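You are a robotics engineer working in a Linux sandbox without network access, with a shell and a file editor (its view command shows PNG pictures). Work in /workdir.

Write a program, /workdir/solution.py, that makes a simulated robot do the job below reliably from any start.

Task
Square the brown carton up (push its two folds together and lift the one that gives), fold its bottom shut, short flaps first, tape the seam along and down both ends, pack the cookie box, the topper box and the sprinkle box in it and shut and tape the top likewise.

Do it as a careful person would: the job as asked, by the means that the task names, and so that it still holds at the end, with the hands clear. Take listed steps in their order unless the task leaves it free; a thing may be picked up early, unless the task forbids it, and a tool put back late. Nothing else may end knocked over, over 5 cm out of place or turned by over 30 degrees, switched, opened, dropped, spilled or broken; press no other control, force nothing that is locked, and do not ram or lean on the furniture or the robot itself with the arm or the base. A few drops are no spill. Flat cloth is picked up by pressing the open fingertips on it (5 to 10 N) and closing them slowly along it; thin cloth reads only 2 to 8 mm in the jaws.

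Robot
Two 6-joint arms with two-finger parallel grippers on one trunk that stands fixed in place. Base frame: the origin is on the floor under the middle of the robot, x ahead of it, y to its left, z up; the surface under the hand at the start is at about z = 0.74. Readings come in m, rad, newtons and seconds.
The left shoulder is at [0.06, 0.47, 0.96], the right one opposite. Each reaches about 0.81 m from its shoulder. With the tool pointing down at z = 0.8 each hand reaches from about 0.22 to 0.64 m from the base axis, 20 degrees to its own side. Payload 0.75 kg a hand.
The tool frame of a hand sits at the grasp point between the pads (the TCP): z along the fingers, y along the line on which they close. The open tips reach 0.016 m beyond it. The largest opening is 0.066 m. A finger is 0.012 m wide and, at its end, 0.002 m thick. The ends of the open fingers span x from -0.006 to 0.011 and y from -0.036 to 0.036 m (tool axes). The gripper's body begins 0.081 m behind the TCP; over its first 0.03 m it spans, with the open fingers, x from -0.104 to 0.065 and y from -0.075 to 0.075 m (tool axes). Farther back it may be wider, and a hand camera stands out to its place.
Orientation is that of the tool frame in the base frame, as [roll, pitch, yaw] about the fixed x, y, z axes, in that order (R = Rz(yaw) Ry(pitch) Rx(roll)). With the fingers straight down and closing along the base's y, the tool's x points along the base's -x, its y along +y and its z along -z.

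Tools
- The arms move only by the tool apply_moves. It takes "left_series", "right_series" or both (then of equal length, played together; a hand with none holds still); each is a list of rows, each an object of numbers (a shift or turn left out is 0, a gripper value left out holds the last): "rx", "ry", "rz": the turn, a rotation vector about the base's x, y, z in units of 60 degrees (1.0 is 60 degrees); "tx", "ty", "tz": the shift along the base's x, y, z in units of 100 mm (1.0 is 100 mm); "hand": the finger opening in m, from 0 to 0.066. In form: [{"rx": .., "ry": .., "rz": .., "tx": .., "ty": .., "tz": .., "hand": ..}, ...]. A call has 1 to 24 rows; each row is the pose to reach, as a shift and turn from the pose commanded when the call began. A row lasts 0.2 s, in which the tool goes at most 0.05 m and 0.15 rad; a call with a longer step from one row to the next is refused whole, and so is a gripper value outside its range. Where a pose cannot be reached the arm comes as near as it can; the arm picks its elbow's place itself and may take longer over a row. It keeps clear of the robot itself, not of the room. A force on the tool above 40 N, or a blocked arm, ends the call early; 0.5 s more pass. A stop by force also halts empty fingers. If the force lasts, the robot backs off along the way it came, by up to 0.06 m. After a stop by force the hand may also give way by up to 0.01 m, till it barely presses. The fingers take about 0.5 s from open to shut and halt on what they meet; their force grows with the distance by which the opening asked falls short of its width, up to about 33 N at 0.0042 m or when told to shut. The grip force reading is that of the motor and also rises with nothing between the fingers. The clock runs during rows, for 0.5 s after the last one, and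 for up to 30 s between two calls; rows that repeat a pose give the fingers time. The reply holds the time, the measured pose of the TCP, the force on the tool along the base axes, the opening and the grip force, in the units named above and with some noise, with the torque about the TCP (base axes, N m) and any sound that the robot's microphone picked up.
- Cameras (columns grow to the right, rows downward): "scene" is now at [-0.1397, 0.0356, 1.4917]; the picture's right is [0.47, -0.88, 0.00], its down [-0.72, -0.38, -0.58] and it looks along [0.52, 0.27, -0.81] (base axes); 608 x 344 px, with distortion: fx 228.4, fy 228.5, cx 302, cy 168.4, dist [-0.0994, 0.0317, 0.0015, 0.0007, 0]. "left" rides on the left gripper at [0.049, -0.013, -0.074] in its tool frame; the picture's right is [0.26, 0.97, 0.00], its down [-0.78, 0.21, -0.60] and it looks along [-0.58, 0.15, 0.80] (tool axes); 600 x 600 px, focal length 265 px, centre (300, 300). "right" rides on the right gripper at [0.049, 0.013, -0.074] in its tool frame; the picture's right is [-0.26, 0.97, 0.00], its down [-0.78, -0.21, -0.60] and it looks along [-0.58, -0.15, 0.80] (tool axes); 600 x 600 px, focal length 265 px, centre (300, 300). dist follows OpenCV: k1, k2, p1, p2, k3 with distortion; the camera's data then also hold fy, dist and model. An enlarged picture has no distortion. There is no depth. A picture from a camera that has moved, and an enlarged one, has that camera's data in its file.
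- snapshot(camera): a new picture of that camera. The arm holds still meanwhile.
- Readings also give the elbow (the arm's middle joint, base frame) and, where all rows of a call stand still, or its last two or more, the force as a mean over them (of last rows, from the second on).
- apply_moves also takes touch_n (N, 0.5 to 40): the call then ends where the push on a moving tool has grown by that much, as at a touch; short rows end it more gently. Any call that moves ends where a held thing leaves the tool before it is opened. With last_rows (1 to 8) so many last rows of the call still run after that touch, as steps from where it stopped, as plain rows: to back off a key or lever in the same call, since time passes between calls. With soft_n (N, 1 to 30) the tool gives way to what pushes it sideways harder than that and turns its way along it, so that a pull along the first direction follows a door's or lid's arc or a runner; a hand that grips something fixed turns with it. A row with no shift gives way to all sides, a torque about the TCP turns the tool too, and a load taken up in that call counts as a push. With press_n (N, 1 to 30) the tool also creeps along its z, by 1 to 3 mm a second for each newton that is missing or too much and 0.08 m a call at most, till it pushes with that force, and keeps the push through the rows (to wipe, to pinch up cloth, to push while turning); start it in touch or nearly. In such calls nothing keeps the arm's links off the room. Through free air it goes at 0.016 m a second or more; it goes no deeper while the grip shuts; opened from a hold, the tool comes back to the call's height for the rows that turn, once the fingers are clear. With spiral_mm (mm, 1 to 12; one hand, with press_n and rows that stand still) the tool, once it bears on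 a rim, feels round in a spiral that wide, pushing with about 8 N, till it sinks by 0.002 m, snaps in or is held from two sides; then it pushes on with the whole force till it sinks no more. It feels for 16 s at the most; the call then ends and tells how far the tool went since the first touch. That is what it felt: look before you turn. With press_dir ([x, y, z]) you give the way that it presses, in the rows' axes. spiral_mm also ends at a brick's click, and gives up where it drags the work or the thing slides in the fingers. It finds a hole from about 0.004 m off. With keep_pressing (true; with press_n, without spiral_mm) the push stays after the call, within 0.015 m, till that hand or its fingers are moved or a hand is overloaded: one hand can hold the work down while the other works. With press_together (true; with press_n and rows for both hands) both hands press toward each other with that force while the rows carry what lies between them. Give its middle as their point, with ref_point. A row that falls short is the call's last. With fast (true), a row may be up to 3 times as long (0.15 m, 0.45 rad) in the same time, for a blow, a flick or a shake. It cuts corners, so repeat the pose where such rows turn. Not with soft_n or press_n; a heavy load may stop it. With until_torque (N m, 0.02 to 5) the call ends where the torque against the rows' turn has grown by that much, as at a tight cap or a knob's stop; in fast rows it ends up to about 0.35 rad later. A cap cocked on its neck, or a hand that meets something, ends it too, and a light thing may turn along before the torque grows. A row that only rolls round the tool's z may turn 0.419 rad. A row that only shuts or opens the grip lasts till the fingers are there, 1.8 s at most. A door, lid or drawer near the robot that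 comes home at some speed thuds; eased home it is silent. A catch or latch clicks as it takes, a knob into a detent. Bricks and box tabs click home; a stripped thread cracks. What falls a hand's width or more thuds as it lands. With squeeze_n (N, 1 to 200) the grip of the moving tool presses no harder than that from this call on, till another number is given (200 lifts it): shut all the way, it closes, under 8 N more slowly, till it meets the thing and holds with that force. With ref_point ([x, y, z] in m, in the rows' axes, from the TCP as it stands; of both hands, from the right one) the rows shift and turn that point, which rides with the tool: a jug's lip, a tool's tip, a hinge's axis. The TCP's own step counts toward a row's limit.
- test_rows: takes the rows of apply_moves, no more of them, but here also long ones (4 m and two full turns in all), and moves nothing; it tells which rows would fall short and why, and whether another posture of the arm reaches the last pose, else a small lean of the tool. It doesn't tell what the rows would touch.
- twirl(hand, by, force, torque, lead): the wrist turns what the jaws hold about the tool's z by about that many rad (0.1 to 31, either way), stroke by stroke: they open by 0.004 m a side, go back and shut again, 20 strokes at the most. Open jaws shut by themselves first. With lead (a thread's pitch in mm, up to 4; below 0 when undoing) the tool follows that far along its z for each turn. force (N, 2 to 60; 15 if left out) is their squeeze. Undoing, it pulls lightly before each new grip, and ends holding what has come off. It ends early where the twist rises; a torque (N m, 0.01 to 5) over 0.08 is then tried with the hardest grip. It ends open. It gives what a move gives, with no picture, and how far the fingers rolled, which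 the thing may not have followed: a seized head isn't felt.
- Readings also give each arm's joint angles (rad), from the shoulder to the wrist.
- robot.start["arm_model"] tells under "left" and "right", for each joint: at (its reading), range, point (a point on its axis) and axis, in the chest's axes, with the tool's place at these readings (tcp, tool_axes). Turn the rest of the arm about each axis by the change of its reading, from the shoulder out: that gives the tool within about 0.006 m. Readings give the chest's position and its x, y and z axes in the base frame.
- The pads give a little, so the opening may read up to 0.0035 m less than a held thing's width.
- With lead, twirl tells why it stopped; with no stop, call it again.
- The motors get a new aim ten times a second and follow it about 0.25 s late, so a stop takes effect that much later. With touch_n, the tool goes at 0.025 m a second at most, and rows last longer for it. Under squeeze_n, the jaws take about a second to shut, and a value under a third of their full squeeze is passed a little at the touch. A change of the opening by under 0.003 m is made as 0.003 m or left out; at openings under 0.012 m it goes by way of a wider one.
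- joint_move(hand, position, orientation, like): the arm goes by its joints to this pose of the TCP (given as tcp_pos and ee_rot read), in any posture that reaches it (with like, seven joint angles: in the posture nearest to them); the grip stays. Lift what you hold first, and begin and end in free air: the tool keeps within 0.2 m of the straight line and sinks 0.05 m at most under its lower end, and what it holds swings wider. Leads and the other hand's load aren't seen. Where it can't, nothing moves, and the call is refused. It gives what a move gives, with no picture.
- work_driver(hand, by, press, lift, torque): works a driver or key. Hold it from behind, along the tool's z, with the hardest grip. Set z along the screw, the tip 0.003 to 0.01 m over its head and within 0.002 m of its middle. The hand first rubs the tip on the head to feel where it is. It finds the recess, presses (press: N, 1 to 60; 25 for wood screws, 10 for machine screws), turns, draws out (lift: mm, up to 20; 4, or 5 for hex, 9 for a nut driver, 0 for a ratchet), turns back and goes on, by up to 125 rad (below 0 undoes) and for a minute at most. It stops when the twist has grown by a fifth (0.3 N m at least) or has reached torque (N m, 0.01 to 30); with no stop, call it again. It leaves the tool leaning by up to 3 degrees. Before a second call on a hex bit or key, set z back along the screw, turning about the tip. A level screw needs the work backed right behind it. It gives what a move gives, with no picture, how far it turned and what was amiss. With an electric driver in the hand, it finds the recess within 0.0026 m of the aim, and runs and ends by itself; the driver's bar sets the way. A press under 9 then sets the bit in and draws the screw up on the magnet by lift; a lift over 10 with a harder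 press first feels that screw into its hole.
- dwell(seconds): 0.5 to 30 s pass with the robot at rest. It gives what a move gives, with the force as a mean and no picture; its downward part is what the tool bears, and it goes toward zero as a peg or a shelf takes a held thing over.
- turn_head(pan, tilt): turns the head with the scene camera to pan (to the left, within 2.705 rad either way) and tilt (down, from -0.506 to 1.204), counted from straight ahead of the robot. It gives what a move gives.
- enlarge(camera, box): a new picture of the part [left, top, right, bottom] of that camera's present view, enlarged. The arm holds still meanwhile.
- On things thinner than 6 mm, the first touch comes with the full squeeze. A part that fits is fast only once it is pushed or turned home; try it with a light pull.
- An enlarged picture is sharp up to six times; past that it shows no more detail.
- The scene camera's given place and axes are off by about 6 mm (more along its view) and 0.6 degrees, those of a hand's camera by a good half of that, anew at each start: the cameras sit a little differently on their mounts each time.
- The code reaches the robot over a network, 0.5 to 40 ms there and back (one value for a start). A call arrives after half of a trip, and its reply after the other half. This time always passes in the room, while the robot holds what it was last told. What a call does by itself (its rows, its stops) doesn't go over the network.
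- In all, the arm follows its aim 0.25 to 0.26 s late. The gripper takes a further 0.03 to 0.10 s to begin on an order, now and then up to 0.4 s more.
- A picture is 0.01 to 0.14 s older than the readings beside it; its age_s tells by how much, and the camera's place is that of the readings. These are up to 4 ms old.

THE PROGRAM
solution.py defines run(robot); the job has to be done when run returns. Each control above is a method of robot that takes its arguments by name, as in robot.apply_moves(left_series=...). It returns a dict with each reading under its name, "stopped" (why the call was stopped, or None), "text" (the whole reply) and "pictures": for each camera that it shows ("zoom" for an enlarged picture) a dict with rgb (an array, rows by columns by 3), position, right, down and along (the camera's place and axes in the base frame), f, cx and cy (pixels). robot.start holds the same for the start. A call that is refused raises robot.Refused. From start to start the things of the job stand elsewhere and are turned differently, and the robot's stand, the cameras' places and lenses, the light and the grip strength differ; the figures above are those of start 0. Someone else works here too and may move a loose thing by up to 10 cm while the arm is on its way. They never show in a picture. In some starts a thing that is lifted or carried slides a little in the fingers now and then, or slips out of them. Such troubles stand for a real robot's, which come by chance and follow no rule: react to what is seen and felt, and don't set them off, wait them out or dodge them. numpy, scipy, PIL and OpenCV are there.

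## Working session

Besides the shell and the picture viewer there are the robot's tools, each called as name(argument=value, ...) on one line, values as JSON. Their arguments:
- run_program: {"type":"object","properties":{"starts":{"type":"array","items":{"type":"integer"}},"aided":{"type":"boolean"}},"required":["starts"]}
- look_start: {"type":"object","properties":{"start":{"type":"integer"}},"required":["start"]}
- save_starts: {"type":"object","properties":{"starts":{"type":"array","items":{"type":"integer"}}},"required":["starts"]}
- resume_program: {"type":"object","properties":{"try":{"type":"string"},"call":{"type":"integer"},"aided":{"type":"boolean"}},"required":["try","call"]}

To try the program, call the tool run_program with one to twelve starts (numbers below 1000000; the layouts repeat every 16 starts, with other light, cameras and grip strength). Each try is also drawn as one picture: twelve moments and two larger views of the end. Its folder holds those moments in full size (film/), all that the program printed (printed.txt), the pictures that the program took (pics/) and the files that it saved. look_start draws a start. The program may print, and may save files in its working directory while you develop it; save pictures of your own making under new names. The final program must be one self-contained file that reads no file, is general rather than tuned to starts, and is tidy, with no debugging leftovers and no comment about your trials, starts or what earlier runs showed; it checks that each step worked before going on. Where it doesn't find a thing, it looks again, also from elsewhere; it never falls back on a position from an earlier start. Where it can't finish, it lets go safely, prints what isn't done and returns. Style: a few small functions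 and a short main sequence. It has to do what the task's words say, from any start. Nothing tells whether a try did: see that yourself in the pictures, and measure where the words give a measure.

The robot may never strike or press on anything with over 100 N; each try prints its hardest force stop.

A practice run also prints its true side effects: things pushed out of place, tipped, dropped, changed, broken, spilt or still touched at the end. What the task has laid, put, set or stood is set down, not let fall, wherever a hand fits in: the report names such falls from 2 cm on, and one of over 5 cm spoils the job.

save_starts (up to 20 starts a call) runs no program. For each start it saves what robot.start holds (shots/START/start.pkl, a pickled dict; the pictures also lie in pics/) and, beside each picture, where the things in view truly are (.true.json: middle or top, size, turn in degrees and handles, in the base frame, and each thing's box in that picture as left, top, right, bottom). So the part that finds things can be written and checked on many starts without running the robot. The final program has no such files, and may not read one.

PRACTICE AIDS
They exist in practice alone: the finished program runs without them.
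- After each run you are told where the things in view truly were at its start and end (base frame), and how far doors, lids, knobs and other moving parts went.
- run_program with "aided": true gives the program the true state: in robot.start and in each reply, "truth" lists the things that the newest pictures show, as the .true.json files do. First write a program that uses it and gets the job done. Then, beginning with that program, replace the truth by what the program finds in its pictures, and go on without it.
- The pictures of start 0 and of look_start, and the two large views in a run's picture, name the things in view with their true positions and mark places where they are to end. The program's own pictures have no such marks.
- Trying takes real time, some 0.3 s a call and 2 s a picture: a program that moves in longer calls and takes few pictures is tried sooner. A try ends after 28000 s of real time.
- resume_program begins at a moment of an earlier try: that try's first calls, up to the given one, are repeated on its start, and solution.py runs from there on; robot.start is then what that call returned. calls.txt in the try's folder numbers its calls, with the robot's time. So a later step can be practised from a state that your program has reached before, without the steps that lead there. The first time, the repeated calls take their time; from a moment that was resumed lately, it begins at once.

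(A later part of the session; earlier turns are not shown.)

```bash
cd /workdir; ls; ls dev; wc -l src/*.py; cat dev/sol_main.py; cat dev/wrap.py
```

```text
dev
pics
runs
shots
solution.py
src
src_062
st
start0
v
__pycache__
chk.py
cs.py
dry.py
dry1.py
e1.py
e2.py
e3.py
e4.py
ed.py
id1.py
id2.py
id3.py
kin.py
lib.py
m
mont.py
ortho.py
ov1.py
p.sh
sol_main.py
sv.py
t1.py
t2.py
t3.py
t4.py
t5.py
t6.py
t7.py
t8.py
t9.py
tab.py
ty.py
v1.py
v10.py
v10b.py
v11.py
v2.py
v3.py
v4.py
v5.py
v6.py
v7.py
v8.py
v9.py
vt.py
w1.py
wrap.py
  325 src/a_core.py
   21 src/b_things.py
  426 src/c_see.py
  407 src/d_steps.py
  253 src/e_tape.py
  202 src/f_top.py
   60 src/g_main.py
 1694 total
import sys; sys.path.insert(0,'/workdir/dev')
import wrap
STOP='end'
NAMES='survey open stand tuck shut tape gun flip upright splay cookie topper sprinkle shut2 slide tape2 gun2'.split()
def run(robot):
    m=wrap.build('abcdefg'); wrap.hook(m)
    def att(f,*a):
        def g(b):
            if not m.attempt(b,f,*a): b.holding=False; m.attempt(b,m.let_go); raise m.Trouble('gave up')
        return g
    wrap.play(robot,m,[(n,att(*s[1:])) for n,s in zip(NAMES,m.JOB)]+[('end',None)],STOP)
"""dev wrapper: builds the program from src/, with truth stubs, checkpoints and logs"""
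import os,re,glob,pickle,time,types,sys,json,traceback
import numpy as np
np.set_printoptions(precision=3,suppress=True,linewidth=170)
def build(parts):
    m=types.ModuleType('main'); sys.modules['main']=m
    src=''.join(open(f).read() for f in sorted(glob.glob('/workdir/src/*.py')) if os.path.basename(f)[0] in parts)
    open('main_used.py','w').write(src); exec(compile(src,'main_used.py','exec'),m.__dict__); return m
def startno(): return int(re.search(r'start(\d+)',os.getcwd()).group(1))
G=types.SimpleNamespace(L={},pic='zoom',n=0,truth={},t0=time.time(),last=None,k=0,cam=None)
def T(): return G.truth
def hook(m):
    orig=m.Bench.call
    def call(b,tool,**k):
        class R:
            def __getattr__(s,name):
                def f(**kk):
                    r=getattr(real,name)(**kk); G.n+=1; G.last=r if 'clock' in r else G.last
                    if 'truth' in r:
                        G.now={t['name'].replace('brown carton','c'):t for t in r['truth']}; G.truth.update(G.now)
                    odd={a:v for a,v in r.items() if not a.startswith(('left_','right_','chest','head')) and a not in('truth','pictures','stopped','text','clock') and 'allow a turn' not in a and 'stop' not in a}
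                    if odd.get('heard') in('rip',): odd.pop('heard')
                    if (odd or r['stopped']) and name not in('enlarge','snapshot'): print('  !!',G.n,str(r['stopped'])[:120],str(odd)[:260])
                    if name in('enlarge','snapshot'):
                        G.pic,pic=list(r['pictures'].items())[0]
                        pickle.dump(dict(pic=pic,truth=G.now if 'truth' in r else {},tag=G.tag,read={a:v for a,v in G.last.items() if a.startswith(('left_','right_'))},args=kk,mount={k:v.copy() for k,v in b.mount.items()},off={h:a.offset.copy() for h,a in b.arm.items()},at={n:(x.c,x.yaw) for n,x in b.at.items()}),open(f'see/{G.n:03d}_{G.tag}_{G.pic[0]}.pkl','wb'))
                    return r
                return f
        real=b.robot; b.robot=R()
        try: return orig(b,tool,**k)
        finally: b.robot=real
    lead=m.Arm.lead
    def lead2(a,way,q=None):
        r=lead(a,way,q); q=a.q; w=np.linalg.norm(way.p-m.WRIST*way.R[:,2]-m.SHOULDER[a.hand]); ey=.47-.3059*np.sin(q[1]+.1974)*np.sin(q[0])
        bad='elbow %.3f'%ey if a.hand=='left' and ey>.53 else 'wrist %.3f'%w if w>.585 else 'limit %s'%q if min((q-m.JOINT_RANGE[:,0]).min(),(m.JOINT_RANGE[:,1]-q).min())<.02 else 'sing %s'%q if abs(q[4])<.2 else None
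        if bad and G.warn!=(G.n,a.hand): G.warn=G.n,a.hand; print('  ??',G.n+1,a.hand,bad,way.p)
        return r
    m.Arm.lead=lead2; G.warn=0
    m.Bench.call=call; G.tag='x'; G.now={}
    m.note=lambda b,tag,*a: note(m,b,tag,*a); m.seen=lambda b,*a: seen(m,b,*a)
def cframe():
    """centre and axes (right->left wall, front->back, bottom->top)"""
    from scipy.spatial.transform import Rotation as Rot
    A=np.array; mm=[];t=[]; N=G.now; th=90
    for k in('left','right','back'):
        if f'c {k} wall' in N: th=N[f'c {k} wall']['now']; th=180-th if k=='back' else th
    d=A([-np.cos(np.radians(th)),np.sin(np.radians(th)),0])
    W={'front':-.0765*d,'back':.0765*d,'left':A([.1115,0,0]),'right':A([-.1115,0,0])}
    for k,p in W.items():
        for e,s in(('bottom',-1),('top',1)):
            f=N.get(f'c {k} {e} flap')
            if f: mm.append(p+A([0,0,s*(.048 if k in('front','back') else .0445)])); t.append(f['pivot'])
        f=N.get(f'c {k} wall')
        if f: mm.append(p); t.append(f['centre'])
    if len(t)<3: return None
    mm=A(mm);t=A(t); r,e=Rot.align_vectors(t-t.mean(0),mm-mm.mean(0))
    return t.mean(0)-r.apply(mm.mean(0)),r.as_matrix(),th
def true_gun(m,b):
    from scipy.spatial.transform import Rotation as Rot
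    t=G.truth['red tape gun']; R=b.arm['right'].pose().R; c=np.array(t['centre']); v=c-t['handles'][0]
    return c,Rot.align_vectors([m.unit(v),-R[:,1]],[m.unit(m.vec(.0934,.017,0)),m.Y],weights=[1,1])[0].as_matrix()
def note(m,b,tag,extra=''):
    o=f'[{G.n} {G.last["clock"]:.0f}s] {tag}:'
    o+=' '+' '.join(sorted(k[2].upper()*(k[2:6]=='back')+k[2]*(k[2:6]!='back')+k.split()[2][0]+'%.0f'%t['now'] for k,t in G.now.items() if 'now' in t and abs(t['now'])>.7))
    f=cframe()
    if f: o+=f' c={np.round(f[0]*1000).astype(int)} y{(m.heading(f[1][:,1])+45)%180-135:.0f} t{np.degrees(np.arccos(min(1,abs(f[1][2,2])))):.0f}'
    for h,a in b.arm.items():
        if abs(a.want.p[1])<.399 or a.want.p[2]<1.03: o+=f' {h[0]}{np.round(a.lag()*1000).astype(int)}w{a.gap()*1000:.0f}'
    if tag in('astride','gripped'):
        for n in m.BOXES:
            for h,a in b.arm.items():
                if n in G.now and np.linalg.norm(a.pose().p-G.now[n]['centre'])<.05: o+=f" {n[:3]}{np.round((G.now[n]['centre']-a.pose().p)@a.pose().R*1000,1)}"
    if tag in('over','set down','upright','far free') and f:
        k=true_carton(m,b.at['carton'])
        for n in m.BOXES:
            if n in G.now: p=(np.array(G.now[n]['centre'])-k.c)@k.R*1000; o+=f' {n[:3]}{np.round(p).astype(int)}' if abs(p[1])<80 else ''
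    if hasattr(extra,'stop') and 'red tape gun' not in G.truth: r=extra; extra=''; o=f'[{G.n}] {tag} {np.round(r.stop*(1000,1000,1)).astype(int)} lag{np.round(r.lag()*1000).astype(int)} sh{np.round(r.shift*1000).astype(int)} {b.heard[:9]}'
    if hasattr(extra,'stop'):
        r=extra; c,G_=true_gun(m,b); f=cframe(); r.carton=b.at['carton']; k=true_carton(m,r.carton); p=(c+G_@m.ROLLER-k.c)@k.R*1000; a=b.arm['right']; tq=np.dot(a.reading['right_wrist_torque'],k.R[:,1])
        o=f'[{G.n}] {tag} {np.round(r.stop*(1000,1000,1)).astype(int)} true{np.round(p).astype(int)} cant{np.round(np.degrees(G_[:,2]@k.R)[[0,2]]).astype(int)} lag{np.round(r.lag()*1000).astype(int)} sh{np.round(r.shift*1000).astype(int)}{r.aside*1000:+.0f} Tq{tq:.2f} w{a.gap()*1000:.1f} c{np.round((k.c-r.carton.c)*1000).astype(int)}{k.yaw-r.carton.yaw:.0f} {b.heard[:9]} g{np.round((np.array(G.truth['red tape gun']['handles'][0])-a.pose().p)@a.pose().R*1000).astype(int)}'; extra=''
    print(re.sub(r'\[ +','[',re.sub(' +',' ',o)),extra)
def true_carton(m,old):
    f=cframe()
    if f is None: return old
    return m.Spot(f[0],old.yaw+m.wrap(m.heading(f[1][:,0])-old.yaw,180))
def zoom(m,b,P,half,tag):
    G.tag=tag
    if G.cam is None: G.cam=b.call('snapshot',camera='scene')['pictures']['scene']
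    c=G.cam; d=P-c['position']; z=d@c['along']; x,y=d@c['right']/z,d@c['down']/z; r2=x*x+y*y; g=1+c['dist'][0]*r2+c['dist'][1]*r2*r2
    u,v=c['cx']+c['f']*x*g,c['cy']+c['f']*y*g; h=half*c['f']/z; H,W=c['rgb'].shape[:2]; w=h*W/H
    return b.call('enlarge',camera='scene',box=[int(max(0,u-w)),int(max(0,v-h)),int(min(W,u+w)),int(min(H,v+h))])
def wrist(m,b,h,tag): G.tag=tag; return b.call('snapshot',camera=h)
def true_flat(m):
    i=G.truth['c inside']; a=i['yaw']; c=m.vec(*i['top'])+m.rot(m.Z,a+90)@m.vec(.0415,-.075,0); return m.Spot(m.vec(c[0],c[1],.74),a+90)
def seen(m,b,name,v,q):
    I=lambda x:str(np.round(np.array(x)*1000).astype(int)); t=G.truth; o=None
    if name=='calibration': o='cam%s%s L%s R%s miss%s'%(np.degrees(v[:3]).round(1),I(v[3:6]),np.degrees(v[6:11]).round(1),np.degrees(v[12:17]).round(1),I([np.linalg.norm(x) for x in q]))
    elif name=='tip': o=I(v)
    elif name=='roll': o='%.1f q%.2f'%(v,q)
    elif name=='tape': o=str(np.round(v*100).astype(int))
    elif name=='inside': o='%.3f'%v
    elif name=='roller':
        o='%s %.0f %.0f q%.2f'%(I(v[:2]),v[2],v[3],q)
        if 'red tape gun' in t: c,G_=true_gun(m,b); o='err%s '%I((np.append(v[:2],0)-c-G_@m.ROLLER)[:2]@b.at['carton'].R[:2,:2])+o[o.index(']')+1:]
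    elif name=='carton':
        f=cframe(); o='%s %s %.0f skew%.0f fl%.0f,%.0f q%.2f'%(v.state,I(v.spot.c[:2]),v.spot.yaw,v.skew,*v.flaps,q)
        if f: o+=' err%s%.1f'%(I((v.spot.c-f[0])[:2]),m.wrap(v.spot.yaw-m.heading(f[1][:,0] if v.state!='on end' else f[1][:,1]),90))
    else:
        o='%s%.0f q%.2f'%(I(v[:2]),v[2],q)
        if t:
            k=true_flat(m) if name=='flat' else t['red tape gun' if name=='gun' else name]; k=k if name=='flat' else m.Spot(k['centre'],k['yaw'])
            e=m.vec(*v[:2])-k.c[:2]; a=m.wrap(v[2]-k.yaw,360 if name=='gun' else 180); o+=' err%s%.1f'%(I(e@k.R[:2,:2]),a)
            old=G.L.get(name); G.L[name]=k
            if old and old.near(k,.002,1) and G.pic=='zoom' and np.linalg.norm(e)<.01 and abs(a)<5 and q>.75: return
    print(re.sub(r'\[ +','[',re.sub(' +',' ',f'  see[{G.n}] {name[:6]}{"" if G.pic=="zoom" else "@"+G.pic} {o}')))
    if name=='carton' and G.now: note(m,b,v.state)
def play(robot,m,steps,stop=None):
    os.makedirs('st',exist_ok=True); os.makedirs('see',exist_ok=True); out=sys.stdout; sys.stdout=open('log.txt','w',buffering=1)
    b=m.Bench(robot); G.last=robot.start; first=0
    G.now={t['name'].replace('brown carton','c'):t for t in robot.start.get('truth',[])}; G.truth.update(G.now)
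    key=lambda r:(round(r['clock'],1),tuple(np.round(r['left_tcp_pos'],2)),tuple(np.round(r['right_tcp_pos'],2)))
    if robot.start['clock']>0:
        best=None
        for f in sorted(glob.glob(f'/workdir/runs/*_start{startno()}/st/*.ck')):
            if os.getcwd() in f: continue
            d=pickle.load(open(f,'rb'))
            e=abs(d['key'][0]-robot.start['clock'])+20*np.abs(np.subtract(d['key'][1:],key(robot.start)[1:])).sum()
            if best is None or e<=best[0]: best=e,f,d
        e,f,d=best; print('resumed',f[14:],'%.2f'%e)
        b.__dict__.update(d['b']); G.n=d['n']; G.truth={**d['truth'],**G.now}; G.cam=d['cam']
        for a in b.arm.values(): a.reading=robot.start
        first=[s[0] for s in steps].index(d['next']) if d['next'] in [s[0] for s in steps] else 0
    def save(name):
        st={k:v for k,v in b.__dict__.items() if k not in('robot','put_down')}
        for a in b.arm.values(): a.reading={k:v for k,v in a.reading.items() if k not in('pictures','truth','text')}
        r=st.get('r')
        if r: r.b=None
        pickle.dump(dict(b=st,n=G.n,truth=G.truth,cam=G.cam,next=name,key=key(G.last)),open(f'st/{G.n:03d}_{name}.ck','wb'))
    for name,f in steps[first:]:
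        save(name); G.tag=name
        if name==stop: print('stop before',name,'call',G.n); break
        print(f'== {name} call {G.n} t={G.last["clock"]:.0f} rt={time.time()-G.t0:.0f}')
        try: f(b)
        except Exception as e:
            print('FAILED',name,repr(e)[:200],[f'{x.name}:{x.lineno}' for x in traceback.extract_tb(e.__traceback__)][1:5]); note(m,b,'fail')
            try: G.tag='fail'; m.scene_view(b,m.vec(.4,.03,.82),.22)
            except Exception: pass
            break
    sys.stdout=out; L=open('log.txt').read().splitlines(); print('\n'.join([l[:110] for l in L if l.startswith(('FAIL','stop b','Trouble','Not done'))][-6:]),'rt',int(time.time()-G.t0))
    return b
```

```bash
cd /workdir; cat src/a_core.py src/b_things.py
```

```text
"""Square up a flat carton, shut and tape its bottom, pack three boxes in it, shut and tape its top."""
import re
from collections import namedtuple
from copy import copy
from itertools import chain, product

import cv2
import numpy as np
from scipy.optimize import least_squares
from scipy.spatial.transform import Rotation

X, Y, Z = np.eye(3)
SIDE = {'left': 1, 'right': -1}
TABLE = 0.74


class Trouble(Exception):
    """A step did not go as it should."""


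# ---------------------------------------------------------------- geometry (m, degrees)

def vec(*values):
    return np.array(values, float)


def unit(v):
    return v / np.linalg.norm(v)


def sin(degrees):
    return np.sin(np.radians(degrees))


def cos(degrees):
    return np.cos(np.radians(degrees))


def heading(v):
    return np.degrees(np.arctan2(v[1], v[0]))


def wrap(degrees, period=360):
    return (degrees + period / 2) % period - period / 2


def turn(rotvec):
    return cv2.Rodrigues(np.asarray(rotvec, float))[0]


def rot(axis, degrees):
    return turn(axis * np.radians(degrees))


def rotvec(R):
    return Rotation.from_matrix(R).as_rotvec()


class Spot:
    """An upright frame: a centre and a turn about the vertical."""

    def __init__(self, centre, yaw):
        self.c, self.yaw, self.R = np.array(centre, float), yaw, rot(Z, yaw)

    def at(self, x, y, z=0.0):
        return self.c + self.R @ vec(x, y, z)

    def toward(self, other, share):
        return Spot(self.c + share * (other.c - self.c), self.yaw + share * wrap(other.yaw - self.yaw))

    def near(self, other, distance, degrees):
        return np.linalg.norm((other.c - self.c)[:2]) < distance and abs(wrap(other.yaw - self.yaw)) < degrees


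# ---------------------------------------------------------------- the arms

SHOULDER = {hand: vec(0.06, 0.47 * side, 0.96) for hand, side in SIDE.items()}
UPPER_ARM, FOREARM, WRIST, CRANK = 0.3059, 0.3, 0.1997, 0.1974
JOINT_RANGE = np.array([[-3.054, 3.054], [-1.815, 1.2217], [0.035, 3.107],
                        [-3.054, 3.054], [-1.8326, 2.199], [-3.054, 3.054]])
STIFFNESS = vec(90, 300, 250, 40, 70, 20)       # N m per rad
DOWN = np.diag([-1.0, 1.0, -1.0])
FINGERTIP = 0.016
OPEN = 0.066

# A tool pose to reach, with the finger opening and the force and torque that the tool is to exert there.
Way = namedtuple('Way', 'p R gap load', defaults=(None, np.zeros(6)))


def forward(hand, q):
    """Tool position, tool axes and Jacobian at the joint angles q."""
    spin, upper = -SIDE[hand] * Z, UPPER_ARM * vec(np.sin(CRANK), 0, np.cos(CRANK))
    links = ((spin, 0 * Z), (Y, upper), (Y, FOREARM * Z), (spin, 0 * Z), (Y, 0 * Z), (spin, WRIST * Z))
    p, R, joints = SHOULDER[hand], np.eye(3), []
    for angle, (axis, link) in zip(q, links):
        joints.append((p, R @ axis))
        R = R @ turn(axis * angle)
        p = p + R @ link
    points, axes = map(np.array, zip(*joints))
    return p, R, np.hstack([np.cross(axes, p - points), axes]).T


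def inverse(hand, p, R):
    """Joint angles for a tool pose: with the wrist bent down, and with it bent the other way."""
    s, wrist = -SIDE[hand], p - WRIST * R[:, 2] - SHOULDER[hand]
    d = min(np.linalg.norm(wrist), UPPER_ARM + FOREARM - 1e-4)
    waist, slope = np.arctan2(wrist[1], wrist[0]), np.arctan2(np.hypot(*wrist[:2]), wrist[2])
    upper = slope - np.arccos((UPPER_ARM ** 2 + d * d - FOREARM ** 2) / (2 * UPPER_ARM * d)) - CRANK
    fore = slope + np.arccos((FOREARM ** 2 + d * d - UPPER_ARM ** 2) / (2 * FOREARM * d))
    M = (turn(waist * Z) @ turn(fore * Y)).T @ R
    twist, bend, roll = np.arctan2(M[1, 2], M[0, 2]), np.arccos(np.clip(M[2, 2], -1, 1)), np.arctan2(M[2, 1], -M[2, 0])
    arm = [s * waist, upper, fore - upper]
    return (vec(*arm, s * twist, bend, s * roll),
            vec(*arm, s * (twist - np.pi * np.sign(twist)), -bend, s * (roll - np.pi * np.sign(roll))))


def sag_and_friction(q):
    """How far each joint rests off its aim by the arm's weight, and how far it trails by friction."""
    fore = q[1] + q[2]
    tool = np.sin(fore) * np.cos(q[4]) + np.cos(fore) * np.sin(q[4]) * np.cos(q[3])
    sag = vec(0, 0.0162 * np.sin(q[1] + CRANK) + 0.0118 * np.sin(fore) + 0.002 * tool,
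              0.0072 * np.sin(fore) + 0.0156 * tool, 0, 0, 0)
    return sag, vec(0.0037, 0, 0.0059, 0.0031, 0.0032, 0.009) + 0.63 * np.abs(sag)


def wrench(force, arm):
    return np.concatenate([force, np.cross(arm, force)])


def tip(point, R, gap=None, push=0 * Z):
    """The way that puts the fingertips on a point, pushing with a force."""
    reach = FINGERTIP * R[:, 2]
    return Way(point - reach, R, gap, wrench(push, reach))


def moved(way, shift, gap=None):
    """The same way shifted, without its load."""
    return Way(way.p + shift, way.R, way.gap if gap is None else gap)


def between(a, b, share):
    return Way(a.p + share * (b.p - a.p), turn(share * rotvec(b.R @ a.R.T)) @ a.R, b.gap,
               a.load + share * (b.load - a.load))


def radius(hand, point):
    return np.linalg.norm((point - SHOULDER[hand])[:2])


def within_reach(hand, way):
    """The way, drawn towards the shoulder as far as it takes."""
    wrist = way.p - WRIST * way.R[:, 2] - SHOULDER[hand]
    room = np.sqrt(max(0.01, 0.575 ** 2 - wrist[2] ** 2))
    return moved(way, min(0, room / np.hypot(*wrist[:2]) - 1) * wrist * (1, 1, 0))


def outward(hand, point):
    """Tool axes that point down with the camera on the shoulder's side."""
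    return rot(Z, heading(point - SHOULDER[hand])) @ DOWN


class Arm:
    """What one arm was told. Its aim leads the wanted pose by sag, friction and the load."""

    def __init__(self, hand, reading):
        self.hand, self.reading, self.offset = hand, reading, np.zeros(6)      # offset: true less read joint angles
        self.reset()

    def joints(self):
        return np.delete(self.reading[self.hand + '_joint angles'], 2)

    def as_read(self):
        R = Rotation.from_euler('xyz', self.reading[self.hand + '_ee_rot']).as_matrix()
        return Way(vec(*self.reading[self.hand + '_tcp_pos']), R)

    def pose(self):
        read = self.as_read()
        (p, R, _), (true_p, true_R, _) = (forward(self.hand, self.joints() + k * self.offset) for k in (0, 1))
        return Way(read.p + true_p - p, true_R @ R.T @ read.R)

    def fingertip(self):
        now = self.pose()
        return now.p + FINGERTIP * now.R[:, 2]

    def gap(self):
        return self.reading[self.hand + '_grip_width']

    def lag(self):
        return self.want.p - self.pose().p

    def reset(self):
        self.want, self.aim = self.pose(), self.as_read()
        self.q, self.sense = self.joints() + self.offset, np.zeros(6)

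    def lead(self, way, q=None):
        if q is None:
            q = min(inverse(self.hand, way.p, way.R), key=lambda other: np.abs(other - self.q).sum())
        self.sense, self.q = np.clip(self.sense + (q - self.q) / 0.003, -1, 1), q
        sag, friction = sag_and_friction(q)
        give = forward(self.hand, q)[2].T @ way.load / STIFFNESS
        return Way(*forward(self.hand, q - self.offset - sag + friction * self.sense + give)[:2])

    def rows(self, ways):
        """Rows for apply_moves through closely spaced ways."""
        start, rows, self.aims = self.aim, [], []
        for way in ways:
            goal = self.lead(way)
            shift, twist = goal.p - self.aim.p, rotvec(goal.R @ self.aim.R.T)
            self.aim = Way(self.aim.p + shift * min(1, 0.0495 / (np.linalg.norm(shift) + 1e-9)),
                           turn(twist * min(1, 0.148 / (np.linalg.norm(twist) + 1e-9))) @ self.aim.R)
            self.aims.append(self.aim)
            values = [*(self.aim.p - start.p) * 10, *rotvec(self.aim.R @ start.R.T) / np.radians(60)]
            rows.append(dict(zip(('tx', 'ty', 'tz', 'rx', 'ry', 'rz'), map(float, values))))
            if way.gap is not None:
                rows[-1]['hand'] = float(way.gap)
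        self.want = ways[-1]
        return rows

    def ended(self, row, way, short):
        """The rows ended early, at this way or short of it by a distance."""
        self.want, self.aim = way, self.aims[row - 1]
        self.aim = moved(self.aim, -short * unit(self.lag()))

    def learn(self):
        """After a move through free air, take most of the remaining error into the next aims."""
        now = self.pose()
        self.aim = Way(self.aim.p - 0.6 * self.lag(), turn(0.4 * rotvec(now.R @ self.want.R.T)) @ self.aim.R)


class Bench:
    """The robot and what it knows about the table."""

    def __init__(self, robot):
        self.robot, self.heard, self.tries = robot, '', 0
        self.at, self.mount = {}, {camera: np.zeros(6) for camera in ('scene', *SIDE)}
        self.splay = 0              # how far the long top flaps stand outwards
        self.holding = False        # whether the left hand holds the flaps shut
        self.put_down = None        # how to put down what a hand carries
        self.arm = {hand: Arm(hand, robot.start) for hand in SIDE}

    def call(self, tool, **arguments):
        reply = getattr(self.robot, tool)(**arguments)
        if 'left_tcp_pos' in reply:
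            self.heard += str(reply.get('heard') or '')
            for arm in self.arm.values():
                arm.reading = reply
        if reply['stopped']:
            for hand, arm in self.arm.items():
                if hand in (*re.findall('left|right', reply['stopped']), arguments.get('hand')) or hand + '_series' in arguments:
                    arm.reset()
            raise Trouble(reply['stopped'])
        return reply

    def play(self, steps, **options):
        """Play closely spaced ways for each hand named. A row that falls short ends a call, and the rest then follows."""
        while count := min(24, len(next(iter(steps.values())))):
            reply = self.call('apply_moves', **options,
                              **{hand + '_series': self.arm[hand].rows(line[:count]) for hand, line in steps.items()})
            short = {key.split()[0]: re.findall(r'row (\d+): .*?short by ([0-9.]+) m', str(text))[-1]
                     for key, text in reply.items() if 'out of reach' in key and 'short by' in str(text)}
            if short:
                count = max(int(row) for row, _ in short.values())
                for hand, line in steps.items():
                    self.arm[hand].ended(count, line[count - 1], float(short.get(hand, (0, 0))[1]))
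                if max(float(distance) for _, distance in short.values()) > 0.015:
                    for hand in short:
                        self.arm[hand].want = self.arm[hand].pose()
                    raise Trouble('a hand does not reach its place')
            steps = {hand: line[count:] for hand, line in steps.items()}

    def move(self, ways, speed=0.2, hold=0, touching=False):
        """Play one list of ways for each hand named, in step with one another."""
        steps = {hand: [self.arm[hand].want] for hand in ways}
        for goals in zip(*ways.values()):
            legs = [(steps[hand][-1], goal) for hand, goal in zip(ways, goals)]
            count = max(max(np.linalg.norm(b.p - a.p) / (0.2 * speed), np.linalg.norm(rotvec(b.R @ a.R.T)) / 0.125,
                            np.linalg.norm((b.load - a.load)[:3]) / 4) for a, b in legs)
            count = max(1, int(np.ceil(count - 1e-6)))
            for hand, (a, b) in zip(ways, legs):
                steps[hand] += [between(a, b, (k + 1) / count) for k in range(count)]
        self.heard = ''
        self.play({hand: line[1:] + line[-1:] * hold for hand, line in steps.items()})
        if not touching:
            for hand in ways:
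                self.arm[hand].learn()

    def go(self, hand, *ways, **how):
        self.move({hand: ways}, **how)

    def expect_near(self, distance, trouble, *hands):
        if any(np.linalg.norm(self.arm[hand].lag()) > distance for hand in hands or SIDE):
            raise Trouble(trouble)

    def both(self, ways_of, **how):
        self.move({hand: ways_of(hand) for hand in SIDE}, **how)

    def braced(self, hand, *ways, share=1.0, **how):
        """Move one hand while the other, where it is, takes up a share of the level part of the push."""
        other = min(SIDE, key=hand.__eq__)
        still = self.arm[other].want
        self.move({hand: ways, other: [still._replace(load=vec(*-share * way.load[:2], *still.load[2:])) for way in ways]},
                  touching=True, **how)

    def grip(self, hand, gap, squeeze=200):
        self.play({hand: [self.arm[hand].want._replace(gap=gap)] * 3}, squeeze_n=squeeze)

    def jump(self, hand, way, wrist_up=False):
        """Go by the joints, which may change the way that the wrist is bent."""
        q, arm = inverse(hand, way.p, way.R)[wrist_up], self.arm[hand]
        aim = copy(arm).lead(way, q)
        self.call('joint_move', hand=hand, position=aim.p.tolist(), like=np.insert(q, 2, 0).tolist(),
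                  orientation=Rotation.from_matrix(aim.R).as_euler('xyz').tolist())
        arm.want, arm.aim = way, arm.lead(way, q)

    def lift(self, height, *hands):
        self.move({hand: [within_reach(hand, moved(self.arm[hand].want, height * Z))] for hand in hands or SIDE})

    def park(self, *hands):
        """Take hands that are clear of the work out of the scene camera's view."""
        ways = {hand: [Way(vec(0.3, 0.4 * SIDE[hand], 1.04), DOWN)] for hand in hands or SIDE}
        for hand in list(ways):
            if self.arm[hand].q[4] < 0 or abs(self.arm[hand].q[3]) > 1.7:
                self.jump(hand, *ways.pop(hand))
        if ways:
            self.move(ways)


# ---------------------------------------------------------------- the things

# The carton's frame has its origin in the middle of the walls and x along the seam, away from the robot.
HALF_LENGTH, HALF_WIDTH, FLAP = 0.1115, 0.0765, 0.076
END, LID = 0.1133, 0.05                         # outer face of an end wall, and of the shut flaps
SHORT_HINGE, LONG_HINGE = 0.0445, 0.048
ON_BOTTOM, ON_FLAPS, ON_SIDE, ON_END = TABLE + vec(LID, 0.124, 0.0785, END)
FLAT_HALF = vec(0.124, 0.185)                   # flat: x towards the top flaps, the folds at either end of y
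FLAT_TOP = 0.0115
BOXES = {'cookie box': vec(0.115, 0.056, 0.038), 'topper box': vec(0.095, 0.05, 0.034),
         'sprinkle box': vec(0.075, 0.046, 0.036)}

# The gun's frame, as it lies on its side: x from the handle to the nose.
GUN_OUTLINE = ((-0.033, 0), (0.125, 0.065)), ((0.12, -0.035), (0.04, 0.035))      # two rectangles: middle, half sizes
GUN_HEIGHT = 0.029
ROLLER, ROLLER_RADIUS = vec(0.1415, -0.0505, 0), 0.012
ROLL, ROLL_RADIUS = vec(0.033, 0.009, 0), 0.0535
GUN_GRIP = Way(vec(-0.04, -0.017, -0.009), DOWN @ rot(Z, 180))
GUN_WEIGHT, GUN_MIDDLE = 2.8, vec(0.04, -0.005, 0)
```

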